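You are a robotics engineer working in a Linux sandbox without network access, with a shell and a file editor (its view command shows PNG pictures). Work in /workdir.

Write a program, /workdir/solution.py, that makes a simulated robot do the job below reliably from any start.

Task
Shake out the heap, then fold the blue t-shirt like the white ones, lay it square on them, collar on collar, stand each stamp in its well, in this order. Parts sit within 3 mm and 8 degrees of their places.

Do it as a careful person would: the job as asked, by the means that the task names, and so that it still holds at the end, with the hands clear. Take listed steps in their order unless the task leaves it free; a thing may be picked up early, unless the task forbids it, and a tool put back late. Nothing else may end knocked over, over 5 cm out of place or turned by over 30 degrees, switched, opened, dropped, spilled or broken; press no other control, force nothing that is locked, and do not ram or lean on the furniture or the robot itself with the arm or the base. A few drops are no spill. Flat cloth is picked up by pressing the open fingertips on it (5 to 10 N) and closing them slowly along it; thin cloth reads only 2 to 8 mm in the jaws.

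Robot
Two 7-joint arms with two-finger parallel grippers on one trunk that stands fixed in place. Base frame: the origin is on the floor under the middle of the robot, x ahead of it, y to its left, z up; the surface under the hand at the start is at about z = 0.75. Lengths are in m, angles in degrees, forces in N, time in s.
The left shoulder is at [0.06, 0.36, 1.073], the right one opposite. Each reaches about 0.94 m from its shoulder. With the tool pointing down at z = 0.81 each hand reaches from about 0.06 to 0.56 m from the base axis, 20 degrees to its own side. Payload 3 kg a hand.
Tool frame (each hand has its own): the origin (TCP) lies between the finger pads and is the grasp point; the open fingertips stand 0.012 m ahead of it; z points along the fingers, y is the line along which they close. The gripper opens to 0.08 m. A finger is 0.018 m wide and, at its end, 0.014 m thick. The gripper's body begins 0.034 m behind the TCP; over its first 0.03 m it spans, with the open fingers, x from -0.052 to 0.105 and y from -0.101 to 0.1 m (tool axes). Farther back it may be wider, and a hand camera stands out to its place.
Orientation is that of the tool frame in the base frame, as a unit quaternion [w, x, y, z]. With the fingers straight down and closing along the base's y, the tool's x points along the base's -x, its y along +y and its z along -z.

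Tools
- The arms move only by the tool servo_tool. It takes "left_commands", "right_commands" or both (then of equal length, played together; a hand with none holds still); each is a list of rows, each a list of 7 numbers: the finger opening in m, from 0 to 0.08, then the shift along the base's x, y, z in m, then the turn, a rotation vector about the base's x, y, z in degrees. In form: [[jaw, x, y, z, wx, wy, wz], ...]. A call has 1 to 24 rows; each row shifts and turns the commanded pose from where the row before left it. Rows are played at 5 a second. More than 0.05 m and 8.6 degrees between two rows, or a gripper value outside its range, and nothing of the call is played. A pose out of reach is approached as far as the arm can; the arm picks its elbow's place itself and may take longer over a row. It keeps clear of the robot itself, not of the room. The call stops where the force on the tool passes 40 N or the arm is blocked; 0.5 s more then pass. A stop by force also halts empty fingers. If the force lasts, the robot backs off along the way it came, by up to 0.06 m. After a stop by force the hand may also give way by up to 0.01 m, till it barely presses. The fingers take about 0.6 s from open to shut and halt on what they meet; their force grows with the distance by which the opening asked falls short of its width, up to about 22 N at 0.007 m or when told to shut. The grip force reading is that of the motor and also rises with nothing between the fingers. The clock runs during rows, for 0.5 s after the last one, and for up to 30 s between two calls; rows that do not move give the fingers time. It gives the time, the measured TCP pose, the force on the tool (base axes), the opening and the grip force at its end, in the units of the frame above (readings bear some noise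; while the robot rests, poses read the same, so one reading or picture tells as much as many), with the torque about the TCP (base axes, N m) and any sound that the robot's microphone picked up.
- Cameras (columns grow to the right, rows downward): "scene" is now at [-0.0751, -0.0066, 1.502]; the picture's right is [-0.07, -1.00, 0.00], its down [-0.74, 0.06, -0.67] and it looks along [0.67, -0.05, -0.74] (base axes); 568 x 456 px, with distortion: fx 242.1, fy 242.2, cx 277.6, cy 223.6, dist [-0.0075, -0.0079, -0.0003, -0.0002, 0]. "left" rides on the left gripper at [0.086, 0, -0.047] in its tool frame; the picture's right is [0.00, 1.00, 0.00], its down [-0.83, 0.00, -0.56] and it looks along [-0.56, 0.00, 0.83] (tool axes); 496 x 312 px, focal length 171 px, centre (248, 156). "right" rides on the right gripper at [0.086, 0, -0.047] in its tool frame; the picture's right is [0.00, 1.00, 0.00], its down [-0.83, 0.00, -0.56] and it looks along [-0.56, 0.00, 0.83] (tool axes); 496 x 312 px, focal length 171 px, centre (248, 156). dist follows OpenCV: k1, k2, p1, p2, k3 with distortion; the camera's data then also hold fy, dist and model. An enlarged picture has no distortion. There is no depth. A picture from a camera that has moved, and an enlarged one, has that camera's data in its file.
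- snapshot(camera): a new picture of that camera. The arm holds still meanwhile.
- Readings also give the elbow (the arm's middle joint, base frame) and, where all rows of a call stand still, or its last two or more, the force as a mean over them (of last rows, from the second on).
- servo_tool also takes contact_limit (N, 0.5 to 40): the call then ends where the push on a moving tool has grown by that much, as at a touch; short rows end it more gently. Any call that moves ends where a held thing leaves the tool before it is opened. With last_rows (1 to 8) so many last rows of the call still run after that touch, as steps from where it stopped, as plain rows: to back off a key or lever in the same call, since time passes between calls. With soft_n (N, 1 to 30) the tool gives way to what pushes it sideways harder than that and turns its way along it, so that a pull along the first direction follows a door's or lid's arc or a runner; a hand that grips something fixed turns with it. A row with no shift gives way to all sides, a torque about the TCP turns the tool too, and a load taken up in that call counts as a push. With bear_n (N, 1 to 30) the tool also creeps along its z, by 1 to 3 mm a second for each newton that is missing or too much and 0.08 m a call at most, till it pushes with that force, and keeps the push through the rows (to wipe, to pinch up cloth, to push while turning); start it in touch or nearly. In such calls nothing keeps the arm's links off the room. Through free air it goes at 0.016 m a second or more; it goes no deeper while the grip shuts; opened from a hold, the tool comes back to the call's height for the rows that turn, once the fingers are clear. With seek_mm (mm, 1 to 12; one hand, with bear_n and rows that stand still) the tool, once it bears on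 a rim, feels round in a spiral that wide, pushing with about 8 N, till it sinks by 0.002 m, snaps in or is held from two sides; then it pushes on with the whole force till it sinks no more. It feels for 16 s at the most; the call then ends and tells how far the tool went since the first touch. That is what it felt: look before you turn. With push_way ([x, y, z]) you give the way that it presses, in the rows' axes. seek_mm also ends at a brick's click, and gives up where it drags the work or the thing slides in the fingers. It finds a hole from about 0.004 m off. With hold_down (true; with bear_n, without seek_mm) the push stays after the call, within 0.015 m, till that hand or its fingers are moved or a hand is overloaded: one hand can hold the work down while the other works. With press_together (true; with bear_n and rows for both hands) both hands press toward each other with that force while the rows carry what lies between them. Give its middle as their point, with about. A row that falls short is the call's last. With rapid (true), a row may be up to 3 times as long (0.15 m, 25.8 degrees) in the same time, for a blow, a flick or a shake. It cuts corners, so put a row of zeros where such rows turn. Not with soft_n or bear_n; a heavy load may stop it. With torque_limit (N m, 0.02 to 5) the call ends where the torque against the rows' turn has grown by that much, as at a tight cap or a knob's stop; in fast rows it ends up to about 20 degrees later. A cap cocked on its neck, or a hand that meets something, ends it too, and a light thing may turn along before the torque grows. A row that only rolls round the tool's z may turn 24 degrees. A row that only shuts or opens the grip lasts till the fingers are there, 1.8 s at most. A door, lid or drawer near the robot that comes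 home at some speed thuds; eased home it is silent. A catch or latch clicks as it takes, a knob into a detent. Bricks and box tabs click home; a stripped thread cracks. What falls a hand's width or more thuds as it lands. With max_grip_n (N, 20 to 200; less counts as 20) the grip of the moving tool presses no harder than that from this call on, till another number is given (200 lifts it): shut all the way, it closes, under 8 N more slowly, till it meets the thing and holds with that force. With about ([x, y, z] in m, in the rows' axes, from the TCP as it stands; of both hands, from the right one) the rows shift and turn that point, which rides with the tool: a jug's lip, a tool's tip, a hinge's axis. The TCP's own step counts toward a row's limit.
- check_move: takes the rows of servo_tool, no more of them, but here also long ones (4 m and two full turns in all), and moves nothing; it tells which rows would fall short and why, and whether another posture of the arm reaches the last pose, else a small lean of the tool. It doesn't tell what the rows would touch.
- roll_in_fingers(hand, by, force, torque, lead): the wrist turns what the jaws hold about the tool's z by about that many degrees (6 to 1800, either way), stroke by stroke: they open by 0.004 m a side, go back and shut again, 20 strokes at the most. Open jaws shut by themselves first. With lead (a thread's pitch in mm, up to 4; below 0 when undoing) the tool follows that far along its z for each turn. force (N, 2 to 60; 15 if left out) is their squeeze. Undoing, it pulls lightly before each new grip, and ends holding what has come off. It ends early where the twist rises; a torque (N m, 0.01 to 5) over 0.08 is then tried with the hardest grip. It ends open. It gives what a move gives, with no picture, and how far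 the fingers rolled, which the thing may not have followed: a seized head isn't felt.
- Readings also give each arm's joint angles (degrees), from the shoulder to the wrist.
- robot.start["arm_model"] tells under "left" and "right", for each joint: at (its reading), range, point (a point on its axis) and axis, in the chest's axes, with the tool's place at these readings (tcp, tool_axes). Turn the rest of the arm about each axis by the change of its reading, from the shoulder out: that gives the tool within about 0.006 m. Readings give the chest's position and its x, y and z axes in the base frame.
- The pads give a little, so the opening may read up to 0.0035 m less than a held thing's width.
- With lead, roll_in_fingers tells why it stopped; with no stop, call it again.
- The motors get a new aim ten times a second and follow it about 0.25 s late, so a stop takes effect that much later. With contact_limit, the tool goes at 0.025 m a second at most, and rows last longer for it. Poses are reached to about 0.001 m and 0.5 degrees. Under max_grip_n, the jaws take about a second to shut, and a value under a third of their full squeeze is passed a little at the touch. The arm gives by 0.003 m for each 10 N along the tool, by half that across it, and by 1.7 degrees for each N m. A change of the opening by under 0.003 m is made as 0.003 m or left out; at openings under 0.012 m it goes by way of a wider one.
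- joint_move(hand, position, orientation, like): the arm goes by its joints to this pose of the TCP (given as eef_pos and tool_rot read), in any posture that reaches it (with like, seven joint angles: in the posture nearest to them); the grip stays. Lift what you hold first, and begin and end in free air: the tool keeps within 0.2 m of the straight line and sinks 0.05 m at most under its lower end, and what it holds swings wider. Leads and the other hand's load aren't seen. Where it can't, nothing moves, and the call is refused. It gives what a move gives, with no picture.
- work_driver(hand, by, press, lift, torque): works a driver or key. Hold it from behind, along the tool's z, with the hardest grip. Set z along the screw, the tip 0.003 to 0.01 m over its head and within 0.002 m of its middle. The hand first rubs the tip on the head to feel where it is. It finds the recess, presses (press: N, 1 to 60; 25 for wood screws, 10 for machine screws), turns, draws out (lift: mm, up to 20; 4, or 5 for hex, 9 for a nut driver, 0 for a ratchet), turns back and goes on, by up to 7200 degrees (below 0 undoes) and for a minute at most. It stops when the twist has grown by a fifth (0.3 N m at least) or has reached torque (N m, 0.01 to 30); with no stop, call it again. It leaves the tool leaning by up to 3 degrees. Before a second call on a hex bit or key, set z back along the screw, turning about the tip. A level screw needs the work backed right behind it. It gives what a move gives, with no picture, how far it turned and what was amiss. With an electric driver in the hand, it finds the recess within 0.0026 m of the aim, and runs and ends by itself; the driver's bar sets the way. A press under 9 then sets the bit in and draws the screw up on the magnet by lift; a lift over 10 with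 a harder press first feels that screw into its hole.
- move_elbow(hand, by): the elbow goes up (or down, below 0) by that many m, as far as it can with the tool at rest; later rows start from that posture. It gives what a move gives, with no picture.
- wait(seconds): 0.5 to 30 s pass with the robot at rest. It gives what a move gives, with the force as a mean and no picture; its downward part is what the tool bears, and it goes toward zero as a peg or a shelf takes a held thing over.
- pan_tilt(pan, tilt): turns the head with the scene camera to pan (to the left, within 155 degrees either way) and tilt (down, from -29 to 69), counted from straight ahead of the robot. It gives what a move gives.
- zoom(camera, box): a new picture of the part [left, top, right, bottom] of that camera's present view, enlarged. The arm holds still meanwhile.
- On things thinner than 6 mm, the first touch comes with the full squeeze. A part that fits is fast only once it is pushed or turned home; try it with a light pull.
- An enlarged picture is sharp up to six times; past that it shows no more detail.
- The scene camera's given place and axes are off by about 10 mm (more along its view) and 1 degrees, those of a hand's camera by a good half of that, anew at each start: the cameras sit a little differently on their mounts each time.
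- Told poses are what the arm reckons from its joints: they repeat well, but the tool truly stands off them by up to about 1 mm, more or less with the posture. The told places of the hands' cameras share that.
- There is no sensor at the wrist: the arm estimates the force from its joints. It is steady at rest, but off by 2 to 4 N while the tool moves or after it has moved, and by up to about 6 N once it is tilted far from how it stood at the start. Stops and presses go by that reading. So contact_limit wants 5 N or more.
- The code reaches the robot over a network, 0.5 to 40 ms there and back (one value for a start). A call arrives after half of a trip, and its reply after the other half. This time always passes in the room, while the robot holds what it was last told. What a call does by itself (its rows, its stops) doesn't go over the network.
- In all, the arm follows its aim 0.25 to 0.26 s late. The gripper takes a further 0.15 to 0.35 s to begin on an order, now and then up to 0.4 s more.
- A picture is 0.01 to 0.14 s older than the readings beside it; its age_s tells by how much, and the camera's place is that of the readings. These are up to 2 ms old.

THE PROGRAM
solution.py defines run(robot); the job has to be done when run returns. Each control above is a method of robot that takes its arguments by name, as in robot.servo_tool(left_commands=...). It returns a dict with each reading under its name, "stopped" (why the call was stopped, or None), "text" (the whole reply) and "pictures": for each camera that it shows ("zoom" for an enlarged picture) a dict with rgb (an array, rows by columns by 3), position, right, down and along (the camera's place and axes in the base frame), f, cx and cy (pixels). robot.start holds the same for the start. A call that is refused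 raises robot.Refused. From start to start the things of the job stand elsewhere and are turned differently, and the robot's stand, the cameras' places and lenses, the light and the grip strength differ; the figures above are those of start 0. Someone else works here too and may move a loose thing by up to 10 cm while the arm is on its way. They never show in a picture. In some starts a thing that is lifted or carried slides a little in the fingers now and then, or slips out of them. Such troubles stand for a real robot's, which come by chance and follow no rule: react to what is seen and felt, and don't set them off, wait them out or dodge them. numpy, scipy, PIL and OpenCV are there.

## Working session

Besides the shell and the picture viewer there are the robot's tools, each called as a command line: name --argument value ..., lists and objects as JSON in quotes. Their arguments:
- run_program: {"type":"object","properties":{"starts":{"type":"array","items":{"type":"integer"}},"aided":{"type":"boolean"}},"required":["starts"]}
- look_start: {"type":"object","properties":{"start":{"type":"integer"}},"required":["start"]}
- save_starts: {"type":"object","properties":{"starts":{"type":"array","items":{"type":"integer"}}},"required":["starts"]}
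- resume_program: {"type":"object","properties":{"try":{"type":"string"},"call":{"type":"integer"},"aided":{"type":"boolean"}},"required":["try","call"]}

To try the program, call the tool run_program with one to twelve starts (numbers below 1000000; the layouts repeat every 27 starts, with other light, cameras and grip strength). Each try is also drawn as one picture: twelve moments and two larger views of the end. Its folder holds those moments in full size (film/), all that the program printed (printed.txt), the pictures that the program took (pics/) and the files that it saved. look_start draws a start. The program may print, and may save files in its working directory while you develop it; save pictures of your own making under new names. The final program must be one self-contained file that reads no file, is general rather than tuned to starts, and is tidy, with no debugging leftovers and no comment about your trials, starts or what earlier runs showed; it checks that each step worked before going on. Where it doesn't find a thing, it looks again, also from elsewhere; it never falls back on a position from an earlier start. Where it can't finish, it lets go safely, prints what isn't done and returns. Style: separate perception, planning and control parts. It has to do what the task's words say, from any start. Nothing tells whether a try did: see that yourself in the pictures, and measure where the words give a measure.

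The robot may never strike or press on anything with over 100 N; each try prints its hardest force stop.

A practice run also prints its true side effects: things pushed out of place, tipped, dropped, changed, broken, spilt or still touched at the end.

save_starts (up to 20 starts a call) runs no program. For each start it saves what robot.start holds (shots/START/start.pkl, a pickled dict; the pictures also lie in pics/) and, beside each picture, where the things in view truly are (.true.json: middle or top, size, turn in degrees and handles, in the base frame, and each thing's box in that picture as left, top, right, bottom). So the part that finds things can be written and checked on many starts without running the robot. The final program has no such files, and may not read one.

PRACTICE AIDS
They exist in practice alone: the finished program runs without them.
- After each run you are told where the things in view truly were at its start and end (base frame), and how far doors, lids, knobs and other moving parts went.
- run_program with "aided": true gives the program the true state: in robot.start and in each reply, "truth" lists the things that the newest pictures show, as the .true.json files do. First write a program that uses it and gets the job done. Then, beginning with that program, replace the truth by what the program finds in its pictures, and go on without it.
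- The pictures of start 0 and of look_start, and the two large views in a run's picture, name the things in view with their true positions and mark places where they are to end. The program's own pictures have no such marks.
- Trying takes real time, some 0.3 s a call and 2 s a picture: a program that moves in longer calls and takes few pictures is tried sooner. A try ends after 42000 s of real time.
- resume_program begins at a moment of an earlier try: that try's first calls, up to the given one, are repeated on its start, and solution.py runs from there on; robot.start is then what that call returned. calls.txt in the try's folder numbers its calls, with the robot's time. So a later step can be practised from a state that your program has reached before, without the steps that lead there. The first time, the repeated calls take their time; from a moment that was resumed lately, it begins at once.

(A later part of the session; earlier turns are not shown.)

```bash
cd /workdir; cat dev/build.sh dev/devhead.py dev/bench.py dev/b1.py dev/b2.py dev/run_all.py dev/mkbench.py
```

```text
#!/bin/bash
# build.sh MAINFILE : development build with logging
cd /workdir; for f in src/[a-e]*.py dev/devhead.py "$@"; do cat $f; echo; echo; done > solution.py; python -c "exec(open('solution.py').read())"
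import time,pickle,sys,traceback
T0=time.time(); KEPT=[0]; TRUTH={}; CLOCK=[0]
def LOG(*a):
    with open('log.txt','a') as f: print(f'{CLOCK[0]:.0f}/{time.time()-T0:.0f}',*a,file=f)
def TEXT(s): return ' '.join(l for l in s.get('text','').split('\n') if not l.startswith(('left_','right_','time','chest','head','stopped')))[:260]
def STATE(A):
    L=A.state; return ' | '.join(f"{h[0]} {np.round(L[h+'_eef_pos'],3).tolist()} w={L[h+'_width']} F={L[h+'_wrist_force']} q={np.round(L[h+'_joint angles']).astype(int).tolist()}" for h in HANDS)
def KEEP(eyes,cam,pic):
    f=sys._getframe(2)
    while f.f_code.co_name in('look','see','<listcomp>','<lambda>','overviews','top_view'): f=f.f_back
    KEPT[0]+=1; st=eyes.arms.state; n=f'p{KEPT[0]:03d}_{f.f_code.co_name}'; CLOCK[0]=st['time_s']
    for t in st.get('truth') or []:
        if t['name']!='folded white t-shirt' or t['centre'][2]>0.77: TRUTH[t['name']]=t
    cv2.imwrite(n+'.png',pic['rgb'][...,::-1])
    pickle.dump(dict(cam=cam,mount=eyes.mounts[cam],pic={k:v for k,v in pic.items() if k!='rgb'},state={k:v for k,v in st.items() if k not in('pictures','text','truth','arm_model')},truth=dict(TRUTH)),open(n+'.pkl','wb'))
NAME={'red':'round stamp','green':'square stamp','orange':'triangular stamp','purple':'hexagonal stamp','yellow':'oval stamp'}
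def TRUE(A,c,b):
    t=TRUTH.get(NAME[c]); return f'p{KEPT[0]} '+(f"true err {((b.world([0,0,.0255])-t['centre'])*1000).round(1)} tilt {t['tilt']}" if t else '')
def NEAR(p):
    t=TRUTH.get('blue t-shirt')
    if not t: return ''
    d=np.linalg.norm(np.array(t['own_corners'])[:,:2]-p[:2],axis=1); return f'corner {d.argmin()} at {d.min()*1000:.0f}'
BENCH={9: ([-11.1, 45.7], {'left': [0.00246, -0.00099, -0.00696, 0.22118, 0.16242, -0.15859], 'right': [0.00153, 0.00227, -0.00229, 0.08732, -0.76791, -0.31775]}, 0.42, -0.0202), 25: ([-7.0, 52.5], {'left': [-0.00328, 0.0005, 0.00673, -0.95643, -0.83013, 0.48438], 'right': [-0.00324, 0.00632, -0.0025, 0.54136, 0.84418, -0.32293], 'scene': [0.0, 0.0, 0.0, 0.0, 0.0, 0.0]}, 0.272, -0.0209), 16: ([9.8, 42.8], {'left': [0.00368, -0.00649, 0.00223, -0.6741, -0.32805, 0.13147], 'right': [-0.00129, 0.00995, -0.00318, 0.49263, 0.22584, 0.06848], 'scene': [0.0, 0.0, 0.0, 0.0, 0.0, 0.0]}, 0.468, 0.1764), 0: ([-4.3, 47.8], {'left': [0.00481, -0.00031, -0.0055, -0.40034, 0.47613, -0.03176], 'right': [0.00233, 0.00189, 0.00552, 1.64161, -0.85815, 0.09743], 'scene': [0.0, 0.0, 0.0, 0.0, 0.0, 0.0]}, 0.37, 0.0291), 15: ([-0.5, 50.0], {'left': [0.0031, 0.00253, -0.00688, -0.46535, 0.29481, 0.54358], 'right': [0.00232, -0.00731, -0.00101, 0.41289, 0.51884, -0.21734], 'scene': [0.0, 0.0, 0.0, 0.0, 0.0, 0.0]}, 0.322, 0.1299)}

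class Late(Exception): pass
LIMIT=[1e9]
_call=Arms.call
def call(self,name,**k):
    if time.time()-T0>LIMIT[0]: raise Late()
    r=_call(self,name,**k); CLOCK[0]=self.state['time_s']; return r
Arms.call=call
def restore(robot):
    global T0
    arms=Arms(robot); eyes=Eyes(arms); t=Table(arms,eyes); r=arms.call('snapshot',camera='scene'); T0=time.time()
    sid=min(BENCH,key=lambda s:np.linalg.norm(np.subtract(BENCH[s][0],arms.state['head pan, tilt']))); _,m,t.edge,t.board_side=BENCH[sid]; t.sid=sid
    eyes.mounts.update({k:np.array(v) for k,v in m.items()})
    for h in HANDS:
        if arms.pose[h].jaw<0.012: arms.pose[h].jaw=0
    TRUTH.update(KNOWN[sid])
    for c,n in NAME.items(): t.stamps[c]=Body(np.array(TRUTH[n]['centre'])-[0,0,0.0255],np.eye(3))
    t.holder=Body(at_height(TRUTH['stamp holder']['centre'],HOLDER_TOP),np.eye(3)); p=TRUTH['folded white t-shirt']
    t.pile=Body(at_height(p['centre'],PILE_TOP),turn(wrap(p['yaw']+90)*UP)); LOG('bench',sid,STATE(arms)); return t
KNOWN={9: {'blue t-shirt': {'centre': [0.538, -0.225, 1.153], 'own_corners': [[0.53, -0.369, 0.945], [0.546, -0.071, 0.971], [0.543, 0.011, 1.223], [0.525, -0.471, 1.232]]}, 'stamp holder': {'centre': [0.696, 0.076, 0.768], 'yaw': -90.0}, 'round stamp': {'centre': [0.551, 0.225, 0.776], 'yaw': -14.0}, 'square stamp': {'centre': [0.69, 0.226, 0.776], 'yaw': 120.0}, 'triangular stamp': {'centre': [0.55, 0.075, 0.784], 'yaw': -80.0}, 'hexagonal stamp': {'centre': [0.623, 0.226, 0.776], 'yaw': 89.0}, 'oval stamp': {'centre': [0.572, 0.144, 0.784], 'yaw': 83.0}, 'folded white t-shirt': {'centre': [0.613, -0.533, 0.781], 'yaw': -68.0}, 'stamp board': {'centre': [0.626, 0.076, 0.754], 'yaw': -90.0}}, 25: {'blue t-shirt': {'centre': [0.477, -0.246, 1.152], 'own_corners': [[0.454, -0.39, 0.943], [0.462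, -0.092, 0.973], [0.476, -0.016, 1.244], [0.464, -0.489, 1.234]]}, 'stamp holder': {'centre': [0.546, 0.076, 0.768], 'yaw': -90.0}, 'round stamp': {'centre': [0.542, 0.223, 0.776], 'yaw': 166.0}, 'square stamp': {'centre': [0.439, 0.17, 0.784], 'yaw': -108.0}, 'triangular stamp': {'centre': [0.337, 0.053, 0.784], 'yaw': -121.0}, 'hexagonal stamp': {'centre': [0.428, 0.067, 0.784], 'yaw': -34.0}, 'oval stamp': {'centre': [0.353, 0.227, 0.762], 'yaw': 153.0}, 'folded white t-shirt': {'centre': [0.499, -0.591, 0.781], 'yaw': -98.0}, 'stamp board': {'centre': [0.476, 0.076, 0.754], 'yaw': -90.0}}, 16: {'blue t-shirt': {'centre': [0.584, -0.05, 1.154], 'own_corners': [[0.575, -0.191, 0.969], [0.576, 0.11, 0.972], [0.59, 0.18, 1.212], [0.576, -0.298, 1.234]]}, 'stamp holder': {'centre': [0.659, 0.39, 0.766], 'yaw': 90.0}, 'round stamp': {'centre': [0.809, 0.422, 0.776], 'yaw': 89.0}, 'square stamp': {'centre': [0.609, 0.272, 0.784], 'yaw': 3.0}, 'triangular stamp': {'centre': [0.502, 0.306, 0.775], 'yaw': 88.0}, 'hexagonal stamp': {'centre': [0.56, 0.367, 0.784], 'yaw': 76.0}, 'oval stamp': {'centre': [0.859, 0.43, 0.776], 'yaw': -117.0}, 'folded white t-shirt': {'centre': [0.68, -0.457, 0.781], 'yaw': -62.0}, 'stamp board': {'centre': [0.676, 0.276, 0.754], 'yaw': -90.0}}, 0: {'blue t-shirt': {'centre': [0.489, -0.137, 1.15], 'own_corners': [[0.46, -0.285, 0.946], [0.505, 0.011, 0.963], [0.49, 0.088, 1.238], [0.473, -0.373, 1.233]]}, 'stamp holder': {'centre': [0.646, 0.126, 0.768], 'yaw': -90.0}, 'round stamp': {'centre': [0.57, 0.275, 0.776], 'yaw': -67.0}, 'square stamp': {'centre': [0.528, 0.112, 0.784], 'yaw': 146.0}, 'triangular stamp': {'centre': [0.465, 0.124, 0.784], 'yaw': -115.0}, 'hexagonal stamp': {'centre': [0.643, 0.292, 0.776], 'yaw': 118.0}, 'oval stamp': {'centre':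 [0.44, 0.236, 0.775], 'yaw': 153.0}, 'folded white t-shirt': {'centre': [0.588, -0.493, 0.781], 'yaw': -83.0}, 'stamp board': {'centre': [0.576, 0.126, 0.754], 'yaw': -90.0}}, 15: {'blue t-shirt': {'centre': [0.47, -0.111, 1.153], 'own_corners': [[0.462, -0.276, 0.971], [0.465, 0.027, 0.957], [0.47, 0.129, 1.245], [0.487, -0.335, 1.23]]}, 'stamp holder': {'centre': [0.596, 0.226, 0.768], 'yaw': -90.0}, 'round stamp': {'centre': [0.591, 0.373, 0.776], 'yaw': -91.0}, 'square stamp': {'centre': [0.492, 0.298, 0.784], 'yaw': 147.0}, 'triangular stamp': {'centre': [0.415, 0.224, 0.784], 'yaw': -115.0}, 'hexagonal stamp': {'centre': [0.522, 0.373, 0.776], 'yaw': -180.0}, 'oval stamp': {'centre': [0.481, 0.203, 0.784], 'yaw': -92.0}, 'folded white t-shirt': {'centre': [0.571, -0.413, 0.781], 'yaw': -112.0}, 'stamp board': {'centre': [0.526, 0.226, 0.754], 'yaw': -90.0}}}
def run(robot):
    try:
        t=restore(robot); U=Unfolding(t); F=Folding(t)
        w=U.hang_by_hem(); t.arms.call('wait',seconds=0.5); top=U.place.world([0.27,0,0.48])
        shows_print(t.eyes.see('scene',top-0.2*UP,0.55),top); LOG(STATE(t.arms))
        U.spread(w); U.top_view(U.place.world([0.21,0,0]),0.54); LOG(TRUTH['blue t-shirt'])
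        F.stack(F.fold_hem(*F.fold_sides(U.place))); LOG('STACKED')
    except Exception: LOG(traceback.format_exc()[-700:])
def run(robot):
    try:
        t=restore(robot); U=Unfolding(t); F=Folding(t)
        F.stack(F.turn_over(*F.fold_hem(*F.fold_sides(U.place)))); LOG('STACKED'); t.arms.park('right'); t.eyes.see('scene',t.pile.p,0.3)
    except Exception: LOG(traceback.format_exc()[-700:])
class Late(Exception): pass
LIMIT=[1e9]
_call=Arms.call
def call(self,name,**k):
    if time.time()-T0>LIMIT[0]: raise Late()
    r=_call(self,name,**k); CLOCK[0]=self.state['time_s']; return r
Arms.call=call
def run(robot):
    try:
        arms=Arms(robot); eyes=Eyes(arms); table=Table(arms,eyes); table.survey(); W=StampWork(table); W.clear_the_way(); LOG('CLEARED')
        U=Unfolding(table); F=Folding(table)
        try:
            LIMIT[0]=6000; frame,up=U.lay_open(np.zeros(3)); LOG('OPEN',up); LIMIT[0]=9000
            F.stack(F.fold_hem(*F.fold_sides(frame))); LOG('STACKED')
        except Exception:
            LOG(traceback.format_exc()[-700:]); LIMIT[0]=9000; U.free_hands()
        W.seat_all()
        arms.park(*HANDS); LOG('END',table.seated)
    except Exception: LOG(traceback.format_exc()[-700:])
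import glob,pickle,re,sys
# writes dev/bench.py: restore(robot) for resumed, aided tries
M={}
for d in sorted(glob.glob('runs/0[1-9][0-9]_start*')):
    try: log=open(d+'/log.txt').read(); e=re.search(r'edge (\S+) board (\S+)',log)
    except Exception: continue
    if not e: continue
    m={}
    for f in sorted(glob.glob(d+'/p*.pkl'))[12:45]:
        k=pickle.load(open(f,'rb')); m[k['cam']]=k['mount'].round(5).tolist()
    M[int(d.split('start')[1])]=(m,round(float(e[1]),4),round(float(e[2]),4))
import numpy as np
K={s:(np.round(pickle.load(open(sorted(glob.glob(f'runs/0[1-9][0-9]_start{s}/p001_search.pkl'))[-1],'rb'))['state']['head pan, tilt'],2).tolist(),*M[s]) for s in map(int,sys.argv[1:])}
open('dev/bench.py','w').write(f'BENCH={K!r}\n'+'''
class Late(Exception): pass
LIMIT=[1e9]
_call=Arms.call
def call(self,name,**k):
    if time.time()-T0>LIMIT[0]: raise Late()
    r=_call(self,name,**k); CLOCK[0]=self.state['time_s']; return r
Arms.call=call
def restore(robot):
    global T0
    arms=Arms(robot); eyes=Eyes(arms); t=Table(arms,eyes); r=arms.call('snapshot',camera='scene'); T0=time.time()
    sid=min(BENCH,key=lambda s:np.linalg.norm(np.subtract(BENCH[s][0],arms.state['head pan, tilt']))); _,m,t.edge,t.board_side=BENCH[sid]; t.sid=sid
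    eyes.mounts.update({k:np.array(v) for k,v in m.items()})
    for h in HANDS:
        if arms.pose[h].jaw<0.012: arms.pose[h].jaw=0
    TRUTH.update(KNOWN[sid])
    for c,n in NAME.items(): t.stamps[c]=Body(np.array(TRUTH[n]['centre'])-[0,0,0.0255],np.eye(3))
    t.holder=Body(at_height(TRUTH['stamp holder']['centre'],HOLDER_TOP),np.eye(3)); p=TRUTH['folded white t-shirt']
    t.pile=Body(at_height(p['centre'],PILE_TOP),turn(wrap(p['yaw']+90)*UP)); LOG('bench',sid,STATE(arms)); return t
'''+'KNOWN='+repr({s:{n:{k:t[k] for k in ('centre','yaw','own_corners') if k in t} for n,t in pickle.load(open(sorted(glob.glob(f'runs/0[1-9][0-9]_start{s}/p*stretch.pkl'))[-1],'rb'))['truth'].items()} for s in K})+'\n')
```

```bash
cd /workdir && cat dev/off.py dev/mock2.py dev/mockb.py dev/mock.py dev/layouts.py dev/lg.py dev/first.py dev/m.py dev/strip.py dev/callof.py dev/ed.py; python dev/layouts.py; ls runs | tail -30
```

```text
import pickle,glob,sys,os,re
os.chdir('/workdir')
for f in sorted(glob.glob('src/[a-d]*.py')): exec(compile(open(f).read(),f,'exec'))
RUNS=[f'runs/005_start{i}' for i in (14,9,2,15,16,21,0,17,22,7,10,23)]
def load(run,tag,k=0):
    f=sorted(glob.glob(f'{run}/p[0-9][0-9][0-9]_{tag}.png'))[k]; return loadf(f)
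def loadf(f):
    d=pickle.load(open(f[:-4]+'.pkl','rb')); v=View({**d['pic'],'rgb':cv2.imread(f)[...,::-1].copy()},d['cam']); v.truth=d.get('truth'); v.state=d.get('state'); v.file=f
    if 'mount' in d: v.remount(d['mount'])
    return v
np.set_printoptions(precision=4,suppress=True,linewidth=200)
NAME={'red':'round stamp','green':'square stamp','orange':'triangular stamp','purple':'hexagonal stamp','yellow':'oval stamp'}
def draw(v,P,crop=None,size=200):
    im=v.rgb[...,::-1].copy(); px=v.pixels(P)
    if crop is not None:
        c=v.pixels(crop[0]); h=crop[1]*v.scale(crop[0])/2; k=size/2/h; Mx=np.array([[k,0,size/2-k*c[0]],[0,k,size/2-k*c[1]]]); im=cv2.warpAffine(im,Mx,(size,size),flags=cv2.INTER_CUBIC); px=px*k+Mx[:,2]
    for p in px: cv2.circle(im,tuple(np.round(p*8).astype(int).clip(-30000,30000).tolist()),6,(255,255,0),-1,cv2.LINE_AA,3)
    return im
def sheet(ims,cols,out='v/a.png'):
    ims=list(ims)+[ims[0]*0]*(-len(ims)%cols); cv2.imwrite(out,np.vstack([np.hstack(ims[i:i+cols]) for i in range(0,len(ims),cols)]))
LOG=print
def topdown(v,c,half,size=300,z=0.755):
    g=np.linspace(half,-half,size); P=np.stack(np.broadcast_arrays(c[0]+g[:,None],c[1]+g[None],z),-1); k=size/2/half
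    im=(sample(v.rgb,v.pixels(P))*v.clear(v.pixels(P))[...,None]).astype(np.uint8)[...,::-1].copy()
    return im,lambda p:(int(round((half-p[1]+c[1])*k)),int(round((half-p[0]+c[0])*k)))
import sys,os,pickle,json,time,numpy as np,cv2,inspect
sys.path.insert(0,'/workdir/dev'); from mock import Mock; from layouts import layout
src=open('/workdir/solution.py').read(); os.makedirs('/tmp/mock',exist_ok=True); os.chdir('/tmp/mock')
for sid in map(int,sys.argv[1:]):
    os.system('rm -f /tmp/mock/*'); G={}; exec(compile(src,'/workdir/solution.py','exec'),G); globals().update({k:v for k,v in G.items() if not k.startswith('__')})
    b,h,p,sh=layout(sid); o=np.array(b['centre'][:2])-[0.576,0.126]; S=dict(n={},worst=[9,9,999])
    class M(Mock):
        def cam(s,c):
            pic=dict(s.start['pictures'][c])
            if c!='scene':
                w,x,y,z=s.s[c+'_tool_rot']; R=Rotation.from_quat([x,y,z,w]).as_matrix(); A=R@CAMERA_AXES
                pic.update(position=s.s[c+'_eef_pos']+R@CAMERA_IN_TOOL,right=A[:,0],down=A[:,1],along=A[:,2])
            return pic
        def snapshot(s,camera): return dict(s.s,pictures={camera:s.cam(camera)})
        def check_move(s,**k): return dict(text='ok')
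        def move_elbow(s,**k): return dict(s.s)
        def servo_tool(s,contact_limit=None,**k):
            if contact_limit==5.5:
                n=S['n']['taut']=S['n'].get('taut',0)+1; w=(0.51 if n==1 else 0.45)-(s.s['left_eef_pos'][1]-s.s['right_eef_pos'][1])
                return dict(Mock.servo_tool(s,[[0,0,w/8,0,0,0,0]]*4,[[0,0,-w/8,0,0,0,0]]*4),stopped='touch')
            return dict(Mock.servo_tool(s,**k),stopped=None)
        def zoom(s,camera,box):
            pic=s.cam(camera); H,W=pic['rgb'].shape[:2]; assert 0<=box[0]<box[2]<=W and 0<=box[1]<box[3]<=H; k=W/(box[2]-box[0])
            pic.update(f=pic['f']*k,cx=(pic['cx']-box[0])*k,cy=(pic['cy']-box[1])*k,rgb=np.full((H,W,3),(215,185,100),np.uint8)); v=View(pic,camera)
            F={f.function:f.frame.f_locals for f in inspect.stack(0)}; T=np.c_[SHIRT,np.zeros(13)]; T=outline_points(T,0.004)[0]; P=None
            L,R=np.array(s.s['left_eef_pos']),np.array(s.s['right_eef_pos'])
            def held(a,b):
                z=(T[:,:2]@[1,1j]-(a+b)/2)*abs(b-a)/(b-a); return z.real[:,None],np.maximum(z.imag*np.sign(z.imag.mean()),0)[:,None]
            if 'pick_up' in F:
                c=np.array(sh['own_corners'][2]); m=np.array(sh['centre'])
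                if 'put' in S: c=S['put']; m=c+[0.1,-0.06,0]
                c[2]=m[2]=0.755; P=np.vstack([m+np.c_[ring(20,0.07,phase=heading(c-m))[3:-2],np.zeros(15)],c+0.02*unit(c-m)])
            elif 'take_lowest' in F: l=F['take_lowest']; e=unit(l['way']); n=np.cross(UP,e); P=l['start']+np.array([0.05*e,0.12*e+0.05*n,0.3*e,0.12*e-0.05*n])
            elif 'stretch' in F: a,d=held(CUFF_GRIP@[1,1j],(HEM_GRIP if S['n']['taut']==1 else CUFF_GRIP)@[1,-1j]); P=(L+R)/2+a*unit(R-L)-d*UP
            elif 'take_free_sleeve' in F: a,d=held(CUFF_GRIP@[1,1j],HEM_GRIP@[1,-1j]); P=at_height(L-[0,0.24,0],0.755)-a*[0,1,0]-d*[1,0,0]
            elif 'stack' in F: P=pile_outline(S['pile'])[:4]
            else:
                n=S['n'].get('fold',0)
                if 'open_out' in F: S['place']=F['open_out']['self'].place
                if n==0: T[:,0]=np.minimum(T[:,0],0.31)
                if n>=2: T[:,1]=np.minimum(T[:,1],0.09)
                if n>=3: T[:,1]=np.maximum(T[:,1],-0.09)
                if n>=4: T[:,0]=np.maximum(T[:,0],0.21)
                P=S['place'].world(T)
            cv2.fillPoly(pic['rgb'],[np.int32(v.pixels(P))],(100,160,210)); return dict(s.s,pictures={'zoom':pic})
    def survey(t):
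        t.arms.park(*HANDS); t.edge=0.375+o[0]; t.board_side=0.031+o[1]; S['pile']=t.pile=Body(at_height(p['centre'],PILE_TOP),turn(wrap(p['yaw']+90)*UP)); t.holder=Body(at_height(h['centre'],HOLDER_TOP),np.eye(3))
    Table.survey=survey; Table.find_pile=StampWork.clear_the_way=StampWork.seat_all=lambda s:None
    def wrapm(C,name,after):
        f=getattr(C,name)
        def g(s,*a,**k):
            r=f(s,*a,**k); after(s,*a); return r
        setattr(C,name,g)
    wrapm(ClothHands,'fold',lambda s,*a:S['n'].update(fold=S['n'].get('fold',0)+1)); wrapm(Unfolding,'put_down',lambda s,h:S.update(put=s.arms.pose[h].p.copy()))
    att=Arms.attempt
    def attempt(s,*legs,**k):
        for q in sample_legs(s.pose,legs):
            q={**s.pose,**q}; B=[arm_balls(h,q[h]) for h in HANDS]; m=[ball_gap(B[0][0],B[1][0]),min(B[0][1],B[1][1]),min(wrist_room(h,q[h]) for h in HANDS)]
            if m[0]<0.035 or m[1]<-0.002 or m[2]<-8: S.setdefault('bad',{})['/'.join(f.function for f in inspect.stack(0)[1:7] if f.function not in('run','g','<module>'))]=np.round(m,3).tolist()
        return att(s,*legs,**k)
    Arms.attempt=attempt
    m=M(sid); G['run'](m); print(sid,m.s['time_s'],m.calls,open('log.txt').read().count('STACKED'),S.get('bad',''))
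# dry run of a bench main: patches mock2
s=open('/workdir/dev/mock2.py').read()
s=s.replace("if 'open_out' in F: S['place']=F['open_out']['self'].place","S['place']=F['run']['U'].place; S['pile']=F['run']['t'].pile").replace("if n==0: T[:,0]","if 'hang_by_hem' in F: T[:,0]").replace("n>=2:","n>=1:").replace("n>=3:","n>=2:").replace("n>=4:","n>=3:")
s=s.replace("                P=S['place'].world(T)","                P=S['place'].world(T) if n<4 else F['turn_over']['frame'].world(T-[0.22,0,0])")
exec(s)
import pickle,json,sys,os,numpy as np
from scipy.spatial.transform import Rotation as Rot
class Mock:
    class Refused(Exception): pass
    def __init__(s,sid):
        s.start=pickle.load(open(f'/workdir/shots/{sid}/start.pkl','rb'))
        s.start['truth']=json.load(open(f'/workdir/shots/{sid}/pics/000_scene.true.json'))['things']
        s.s=dict(s.start); s.calls=0
    def servo_tool(s,left_commands=None,right_commands=None,rapid=False,**k):
        s.calls+=1; m=3 if rapid else 1
        for h,rows in(('left',left_commands),('right',right_commands)):
            if rows is None: continue
            assert 1<=len(rows)<=24; n=len(rows)
            for r in rows:
                assert 0<=r[0]<=0.08 and np.linalg.norm(r[1:4])<=0.05*m and np.linalg.norm(r[4:])<=8.6*m,r
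                s.s[h+'_eef_pos']=list(np.round(np.array(s.s[h+'_eef_pos'])+r[1:4],5).tolist()); w,x,y,z=s.s[h+'_tool_rot']
                q=(Rot.from_rotvec(np.radians(r[4:]))*Rot.from_quat([x,y,z,w])).as_quat(); s.s[h+'_tool_rot']=[q[3],*q[:3]]; s.s[h+'_width']=max(r[0],0.004)
        s.s['time_s']=round(s.s['time_s']+0.5+0.2*n,1); return dict(s.s,pictures={})
    def snapshot(s,camera): return dict(s.s,pictures={camera:s.start['pictures'][camera]})
    def zoom(s,camera,box):
        H,W=s.start['pictures'][camera]['rgb'].shape[:2]
        return dict(s.s,pictures={'zoom':s.start['pictures'][camera]})
    def wait(s,seconds): return dict(s.s)
    def pan_tilt(s,pan,tilt): return dict(s.s)
if __name__=='__main__':
    src=open('/workdir/solution.py').read(); os.makedirs('/tmp/mock',exist_ok=True); os.chdir('/tmp/mock')
    for sid in sys.argv[1:]:
        os.system('rm -f /tmp/mock/*'); G={}; exec(compile(src,'/workdir/solution.py','exec'),G); m=Mock(int(sid)); G['run'](m); print(sid,'ok',m.s['time_s'],m.calls)
import json,glob,pickle
def truths(s):
    T=[]
    for c in('scene','right','left'):
        try: T+=json.load(open(f'/workdir/shots/{s}/pics/000_{c}.true.json'))['things']
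        except Exception: pass
    return T
def layout(s):
    T=truths(s)+(truths(s+27) if s+27<40 else [])
    for f in sorted(glob.glob(f'/workdir/runs/00[59]_start{s}/p01*.pkl'))[:3]: T+=list(pickle.load(open(f,'rb'))['truth'].values())
    g=lambda n:[t for t in T if t['name']==n]
    return g('stamp board')[0],g('stamp holder')[0],max(g('folded white t-shirt'),key=lambda t:t['centre'][2],default=None),g('blue t-shirt')[0]
import sys,re
# usage: lg.py RUN sid... [+regex to also drop]
run=sys.argv[1]; drop='press|elbow|holding'; 
for a in sys.argv[2:]:
    if a.startswith('+'): drop+='|'+a[1:]
for s in sys.argv[2:]:
    if s.startswith('+'): continue
    print('==',s); on='CLEARED' not in open(f'runs/{run}_start{s}/log.txt').read(); out=[]
    for l in open(f'runs/{run}_start{s}/log.txt'):
        if 'CLEARED' in l: on=True; continue
        if re.search(r'\d+/\d+   holder ',l): on=False
        if not on or re.search(drop,l): continue
        if not re.match(r'\d+/\d+',l):
            if re.search('Trouble:|Error|Late',l): out.append(l.strip()[-60:])
            continue
        if 'force on the tool changed' in l or 'Traceback' in l: continue
        l=re.sub(r' [qF]=\[[^]]*\]','',l); l=re.sub(r'^(\d+)/\d+ +',r'\1 ',l); l=re.sub(r"[',]",'',l); l=re.sub(r' +',' ',l).replace('0.','.').replace(' .755]',']').replace('[ ','[')
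        out.append(l.strip()[:110])
    print(' | '.join(out))
import sys,glob,re
from PIL import Image, ImageDraw
# usage: first.py out width regex run sids...  one row per run; only the first of consecutive pictures with the same tag
out,w,pat,run=sys.argv[1],int(sys.argv[2]),re.compile(sys.argv[3]),sys.argv[4]; rows=[]
for s in sys.argv[5:]:
    r=[];last=None
    for f in sorted(glob.glob(f'runs/{run}_start{s}/p[0-9]*.png')):
        t=f.split('/')[-1][5:]
        if t!=last and pat.search(t): r.append(f)
        last=t
    rows.append(r)
h=max(int(w*Image.open(f).height/Image.open(f).width) for r in rows for f in r); M=Image.new('RGB',(w*max(map(len,rows)),h*len(rows)))
for j,r in enumerate(rows):
    for i,f in enumerate(r):
        im=Image.open(f).convert('RGB'); im=im.resize((w,int(w*im.height/im.width)),Image.LANCZOS); p=f.split('/')
        ImageDraw.Draw(im).text((2,2),p[-2].split('start')[-1]+' '+p[-1][1:-4],fill=(255,0,0)); M.paste(im,(i*w,j*h))
M.save(out)
import sys
from PIL import Image, ImageDraw
# usage: m.py out cols scale files...
out,cols,sc=sys.argv[1],int(sys.argv[2]),float(sys.argv[3]); fs=sys.argv[4:]
ims=[Image.open(f).convert('RGB') for f in fs]
ims=[i.resize((int(i.width*sc),int(i.height*sc)),Image.LANCZOS) for i in ims]
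w=max(i.width for i in ims); h=max(i.height for i in ims)
M=Image.new('RGB',(w*cols,h*((len(ims)+cols-1)//cols)))
for k,(i,f) in enumerate(zip(ims,fs)):
    p=f.split('/'); ImageDraw.Draw(i).text((3,3),(p[1] if len(p)>2 else '')+' '+p[-1],fill=(255,0,0)); M.paste(i,((k%cols)*w,(k//cols)*h))
M.save(out)
import sys,glob,re
from PIL import Image, ImageDraw
# usage: strip.py out width regex run_dirs...   one row per run
out,w,pat=sys.argv[1],int(sys.argv[2]),re.compile(sys.argv[3]); rows=[[f for f in sorted(glob.glob(d+'/p[0-9]*.png')) if pat.search(f.split('/')[-1])] for d in sys.argv[4:]]
h=max(int(w*Image.open(f).height/Image.open(f).width) for r in rows for f in r); M=Image.new('RGB',(w*max(map(len,rows)),h*len(rows)))
for j,r in enumerate(rows):
    for i,f in enumerate(r):
        im=Image.open(f).convert('RGB'); im=im.resize((w,int(w*im.height/im.width)),Image.LANCZOS); p=f.split('/')
        ImageDraw.Draw(im).text((2,2),p[-2].split('start')[-1]+' '+p[-1][1:-4],fill=(255,0,0)); M.paste(im,(i*w,j*h))
M.save(out)
import sys,glob
# usage: callof.py RUNDIR picture_number...  -> call number of that picture's zoom (+ the calls before it)
L=[l.split() for l in open('runs/'+sys.argv[1]+'/calls.txt')]; Z=[i for i,l in enumerate(L) if l[3]=='zoom'][-len(glob.glob('runs/'+sys.argv[1]+'/p*.pkl')):]
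for n in sys.argv[2:]:
    i=Z[int(n)-1]; print(sys.argv[1],'p'+n,' | '.join(f'{l[0]} {l[1]} {l[3][:5]}' for l in L[max(0,i-4):i+1]))
def sub(f,a,b,new):
    s=open(f).read(); i=s.index(a); j=s.index(b,i+1) if b else len(s); open(f,'w').write(s[:i]+new+s[j:])
def rep(f,a,b):
    s=open(f).read(); assert a in s,(f,a); open(f,'w').write(s.replace(a,b))
009_start10
009_start14
009_start16
009_start17
009_start21
009_start24
009_start25
009_start4
009_start5
009_start7
009_start9
010_start9
011_start9
012_start9
013_start0
013_start10
013_start14
013_start15
013_start16
013_start2
013_start20
013_start21
013_start24
013_start25
013_start5
013_start9
014_start9
015_start25
016_start9
017_start9
```

```bash
cd /workdir && cat src/e3_stamps.py src/d2_stamp_plan.py; sed -n 1,40p src/c1_edges.py
```

```text
class StampWork:
    """Stands stamps aside and in their wells, with the left hand."""

    def __init__(self, table):
        self.table, self.arms, self.eyes = table, table.arms, table.eyes

    def take(self, colour, goals):
        """Takes a stamp by its knob and carries it over one of the goals.

        Returns its pose in the hand and the pose that puts it down, or None if it was moved or lost."""
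        arms, stamp = self.arms, self.table.stamps[colour]
        obstacles = self.table.obstacles(colour)
        for grasp, put in stamp_moves("left", colour, stamp, goals, obstacles, arms.pose["left"])[:25]:
            over = grasp.but(by=0.04 * (UP if stamp.tilt > 55 else stamp.R[:, 2]))
            carry = carrying_legs(grasp, put, relative(tool_body(grasp), stamp), obstacles)
            if arms.can(*travel_legs(arms.pose, {"left": over}), {"left": grasp}, *carry, {"left": put}):
                break
        else:
            raise Trouble(f"the {colour} stamp cannot be reached")
        LOG("  take", colour, "grasp", np.round([grasp.az, grasp.lean, grasp.roll]), "put", np.round([put.az, put.lean, put.roll]), put.p.round(3))  #D
        arms.travel(still=1, left=over)
        view = self.eyes.see("left", stamp.world(HEAD / 2), 0.1)
        seen, share = refit_stamp(colour, [view], stamp, self.table.holder)
        LOG("    over", round(share, 2), ((seen.world(HEAD) - stamp.world(HEAD)) * 1000).round(1))  #D
        if share < 0.4 or np.linalg.norm(seen.world(HEAD) - stamp.world(HEAD)) > 0.006:
            return None
        arms.run({"left": grasp, "step": 0.0105}, {"left": grasp})
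        held = relative(arms.tool("left"), stamp)
        arms.run({"left": grasp.but(jaw=0)}, *carry, max_grip_n=STAMP_GRIP)
        LOG("    carried", round(carry[0]["left"].p[2], 3), arms.width("left"), arms.state["left_finger_force"])  #D
        return (held, put.but(jaw=0)) if arms.width("left") > 0.008 else None

    def release(self):
        opened = self.arms.pose["left"].but(jaw=KNOB_JAW)
        self.arms.run({"left": opened, "rows": 2}, {"left": opened.but(z=TRAVEL_HEIGHT), "step": 0.03})
        self.arms.lift_elbows("left")

    def in_hand(self, colour, held):
        """The held stamp's pose in the hand as its camera sees it, or None if it is not there."""
        tool = self.arms.tool("left")
        stamp = combined(tool, held)
        view = self.eyes.see("left", stamp.world(HEAD / 3), 0.085)
        for slide in (0, 0.004, 0.008):
            start = Body(stamp.p - slide * UP, stamp.R)
            seen, share = refit_stamp(colour, [view], start, self.table.holder, (0.004, 0.002, 0.001, 0.001))
            LOG("    in hand", round(share, 2), ((relative(tool, seen).p - held.p) * 1000).round(2), turn_vector(relative(tool, seen).R @ held.R.T).round(1))  #D
            if share > 0.55:
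                return relative(tool, seen)
        return None

    def stand_aside(self, colour):
        """Stands a stamp upright on bare table, away from where the shirt is folded."""
        table = self.table
        middle = np.array([table.edge + 0.2, table.board_side + 0.245])
        views = [self.eyes.look("left", at_height(middle, TABLE), 0.45, 0.34, az=90)]
        others = table.obstacles(colour)
        spots = [middle + [x, y] for y in (0, 0.025) for x in (0, 0.07, -0.07, 0.14, 0.035, -0.035, 0.21, -0.12)]
        spots += [np.array([table.edge + x, table.board_side + y]) for x in (0.41, 0.45) for y in (0.18, 0.12, 0.06)]
        spots = [spot for spot in spots if is_bare(views, spot, 0.04)
                 and (np.linalg.norm(others[:, :2] - spot, axis=1) - others[:, 3]).min() > 0.04]
        if not spots:
            raise Trouble("there is no free place to stand a stamp")
        goals = [Body(at_height(spot, TABLE + 0.001), turn(angle * UP)) for spot in spots[:2] for angle in range(0, 360, 30)]
        if (taken := self.take(colour, goals)) is not None:
            held, put = taken
            self.arms.attempt({"left": put, "step": 0.005}, contact_limit=7)
            ball = combined(self.arms.tool("left"), held).world(HEAD / 3)
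            table.stamps[colour] = Body(at_height(ball, TABLE), np.eye(3))
        self.release()

    def clear_the_way(self):
        """Moves the stamps that the shirt or the hands would brush against."""
        table = self.table
        views = table.overviews([table.edge + 0.16, table.board_side + 0.09])
        for colour in WELLS:
            with suppress(Trouble):
                table.find_stamp(colour, views)
        for colour in sorted(table.stamps, key=lambda c: table.stamps[c].tilt):
            for _ in range(3):
                if colour not in table.stamps or table.stamps[colour].world(HEAD / 2)[1] > table.board_side + 0.07:
                    break
                with self.arms.recovering():
                    self.stand_aside(colour)
                with suppress(Trouble):
                    table.find_stamp(colour)

    def insert(self, colour):
        """Takes an upright stamp, lines it up with its well by eye and lowers it in."""
        arms, table = self.arms, self.table
        taken = self.take(colour, well_poses(colour, table.holder))
        held = taken and taken[0]
        for nudge in (None, 0, 0, 0.001, -0.001):
            held = held and self.in_hand(colour, held)
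            if held is None:
                break
            stamp = combined(arms.tool("left"), held)
            others = [stamp] + [table.stamps[other] for other in table.seated]
            holder, share = fit_holder([self.eyes.see("left", table.holder.p, 0.2)], table.holder, others)
            LOG("    holder", round(share, 2), ((holder.p - table.holder.p) * 1000).round(2), turn_vector(holder.R @ table.holder.R.T).round(1))  #D
            if share < 0.4:
                break
            goal = max(well_poses(colour, holder, 0.003), key=lambda pose: np.trace(pose.R.T @ stamp.R))
            goal.p += (nudge or 0) * arms.tool("left").R[:, 0]
            arms.settle("left", pose_for(goal, held, arms.pose["left"]))
            if nudge is None:
                continue
            above = arms.pose["left"]
            arms.attempt({"left": above.but(by=-(0.002 + WELL_DEPTH) * holder.R[:, 2]), "step": 0.0018}, contact_limit=6)
            depth = -holder.local(combined(arms.tool("left"), held).p)[2]
            LOG("    depth", round(depth * 1000, 1), arms.force("left"))  #D
            if depth > WELL_DEPTH - 0.003:
                table.seated.add(colour)
                self.release()
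                return
            arms.run({"left": above, "rows": 3})
        if arms.width("left") > 0.008 and arms.pose["left"].jaw == 0:
            self.put_back(colour, held or taken[0])
        self.release()

    def put_back(self, colour, held):
        put = pose_for(self.table.stamps[colour], held, self.arms.pose["left"])
        put = max((put.but(az=put.az + 360 * k) for k in (-1, 0, 1)), key=lambda pose: wrist_room("left", pose))
        self.arms.travel(left=put.but(by=0.02 * UP))
        self.arms.attempt({"left": put, "step": 0.004}, contact_limit=7)

    def seat_all(self):
        """Works on the stamps till each is seen to stand in its well."""
        table, tries = self.table, dict.fromkeys(WELLS, 0)
        self.arms.park("right")
        table.check_holder()
        while waiting := [colour for colour in WELLS if colour not in table.seated and tries[colour] < 7]:
            colour = min(waiting, key=lambda c: (c not in table.stamps, tries[c], c in table.stamps and table.stamps[c].tilt > 55))
            tries[colour] += 1 if colour in table.stamps else 4
            with self.arms.recovering():
                stamp = table.find_stamp(colour)
                if is_seated(colour, stamp, table.holder):
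                    table.seated.add(colour)
                elif stamp.tilt > 55:
                    self.stand_aside(colour)
                else:
                    self.insert(colour)
                    table.check_holder()
def holder_balls(holder):
    spots = [[x, y, -0.015] for x in np.linspace(-0.04, 0.04, 5) for y in np.linspace(-0.072, 0.072, 8)]
    return np.c_[holder.world(spots), np.full(len(spots), 0.017)]


def tool_body(pose):
    return Body(pose.p, pose.R)


def relative(frame, body):
    return Body(frame.local(body.p), frame.R.T @ body.R)


def combined(frame, body):
    return Body(frame.world(body.p), frame.R @ body.R)


def pose_for(goal, held, like):
    """The hand's pose that brings a held thing to its goal."""
    R = goal.R @ held.R.T
    return like.fitted(goal.p - R @ held.p, R)


def well_poses(colour, holder, height=0.0):
    """The stamp's poses over its well, one for each turn at which it fits."""
    return [combined(holder, Body(at_height(WELLS[colour], height), turn(angle * UP)))
            for angle in range(0, 360, SYMMETRY[colour])]


def is_seated(colour, stamp, holder):
    local = relative(holder, stamp)
    return (np.linalg.norm(local.p[:2] - WELLS[colour]) < 0.0025 and local.p[2] < 0.003 - WELL_DEPTH and local.tilt < 6)


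def knob_grasps(stamp):
    """Poses of the hand around a stamp's head."""
    head, axis = stamp.world(HEAD), stamp.R[:, 2]
    if stamp.tilt > 55:
        return [Pose(head + 0.0045 * UP, heading(-axis) + az, lean, jaw=KNOB_JAW)
                for az, lean in ((0, 45), (0, 37), (0, 30), (180, -16))]
    tip = turn(stamp.tilt * unit(np.cross(UP, axis)))
    return [Pose(head, az, jaw=KNOB_JAW).fitted(head, tip @ Pose(head, az, lean).R)
            for az in range(0, 360, 15) for lean in (0, -15, 18)]


def stamp_moves(hand, colour, stamp, goals, obstacles, present):
    """Pairs of poses that take a stamp up and put it down at one of the goals, best first."""
    def windings(pose):
        turned = [pose.but(az=pose.az + 360 * k) for k in (-2, -1, 0, 1)]
        return [(pose_cost(hand, q, obstacles), q) for q in turned if wrist_room(hand, q) > -30]

    moves = []
    for grasp in knob_grasps(stamp):
        held = relative(tool_body(grasp), stamp)
        puts = []
        for goal in goals:
            upright = pose_for(goal, held, grasp)
            put = upright.but(lean=np.clip(upright.lean, -36, 60))
            sole = combined(tool_body(put), held).world(stamp_outline(colour, 0.0))
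            put.p[2] -= goal.local(sole)[:, 2].min()
            puts += [(cost + (abs(put.lean - upright.lean) / 15) ** 2, q) for cost, q in windings(put)]
        for cost, first in windings(grasp):
            options = [(cost + more + abs(put.az - first.az) / 300 + abs(first.az - present.az) / 400, first, put)
                       for more, put in puts]
            moves += sorted(options, key=lambda move: move[0])[:8 if stamp.tilt > 55 else 1]
    return [move[1:] for move in sorted(moves, key=lambda move: move[0]) if move[0] < 25]


def carrying_legs(grasp, put, held, obstacles):
    """Legs that carry a held stamp to just over the pose put, as low as the obstacles allow."""
    for z in np.arange(max(grasp.p[2], put.p[2], TABLE + 0.055) + 0.014, TRAVEL_HEIGHT + 0.06, 0.01):
        first, last = grasp.but(z=z, jaw=0), put.but(z=z, jaw=0)
        path = [poses["left"] for poses in sample_legs({"left": first}, [{"left": last, "step": 0.015, "spin": 15}])]
        balls = [np.vstack([arm_balls("left", pose)[0], stamp_balls([combined(tool_body(pose), held)])]) for pose in path]
        if ball_gap(np.vstack(balls), obstacles) > -0.004:
            break
    return [{"left": pose, "step": 0.03, "spin": 12} for pose in (first, last, put.but(by=0.014 * UP, jaw=0))]
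class Body:
    """Place and axes of a rigid thing."""

    def __init__(self, p, R):
        self.p, self.R = np.array(p, float), R

    def world(self, local):
        return self.p + np.asarray(local) @ self.R.T

    def local(self, world):
        return (world - self.p) @ self.R

    def moved(self, change):
        return Body(self.p + change[:3], turn(change[3:]) @ self.R)

    @property
    def tilt(self):
        return float(np.degrees(np.arccos(np.clip(self.R[2, 2], -1, 1))))


def outline_points(corners, spacing):
    """Points along a closed outline, its direction there and the side that each lies on."""
    sides = np.roll(corners, -1, axis=0) - corners
    lengths = np.linalg.norm(sides, axis=1)
    counts = np.maximum(1, np.round(lengths / spacing).astype(int))
    side = np.repeat(np.arange(len(corners)), counts)
    share = np.concatenate([(np.arange(n) + 0.5) / n for n in counts])
    return corners[side] + sides[side] * share[:, None], (sides / lengths[:, None])[side], side


def edge_profiles(view, points, tangents, offsets):
    """Pixels and normals of model edges, and the picture's contrast (0 to 1) at offsets along each normal."""
    pixels = view.pixels(points)
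    along = view.pixels(points + 1e-4 * tangents) - pixels
    along /= np.maximum(np.linalg.norm(along, axis=1, keepdims=True), 1e-12)
    normals = along[:, ::-1] * [1, -1]
    spots = pixels[:, None] + normals[:, None] * offsets[:, None]
    slopes = sum(sample(slope, spots + shift * along[:, None]) * normals[:, None, i:i + 1]
                 for i, slope in enumerate(view.slopes) for shift in (-2, 0, 2)) / 3
    contrast = np.linalg.norm(slopes, axis=-1)
```

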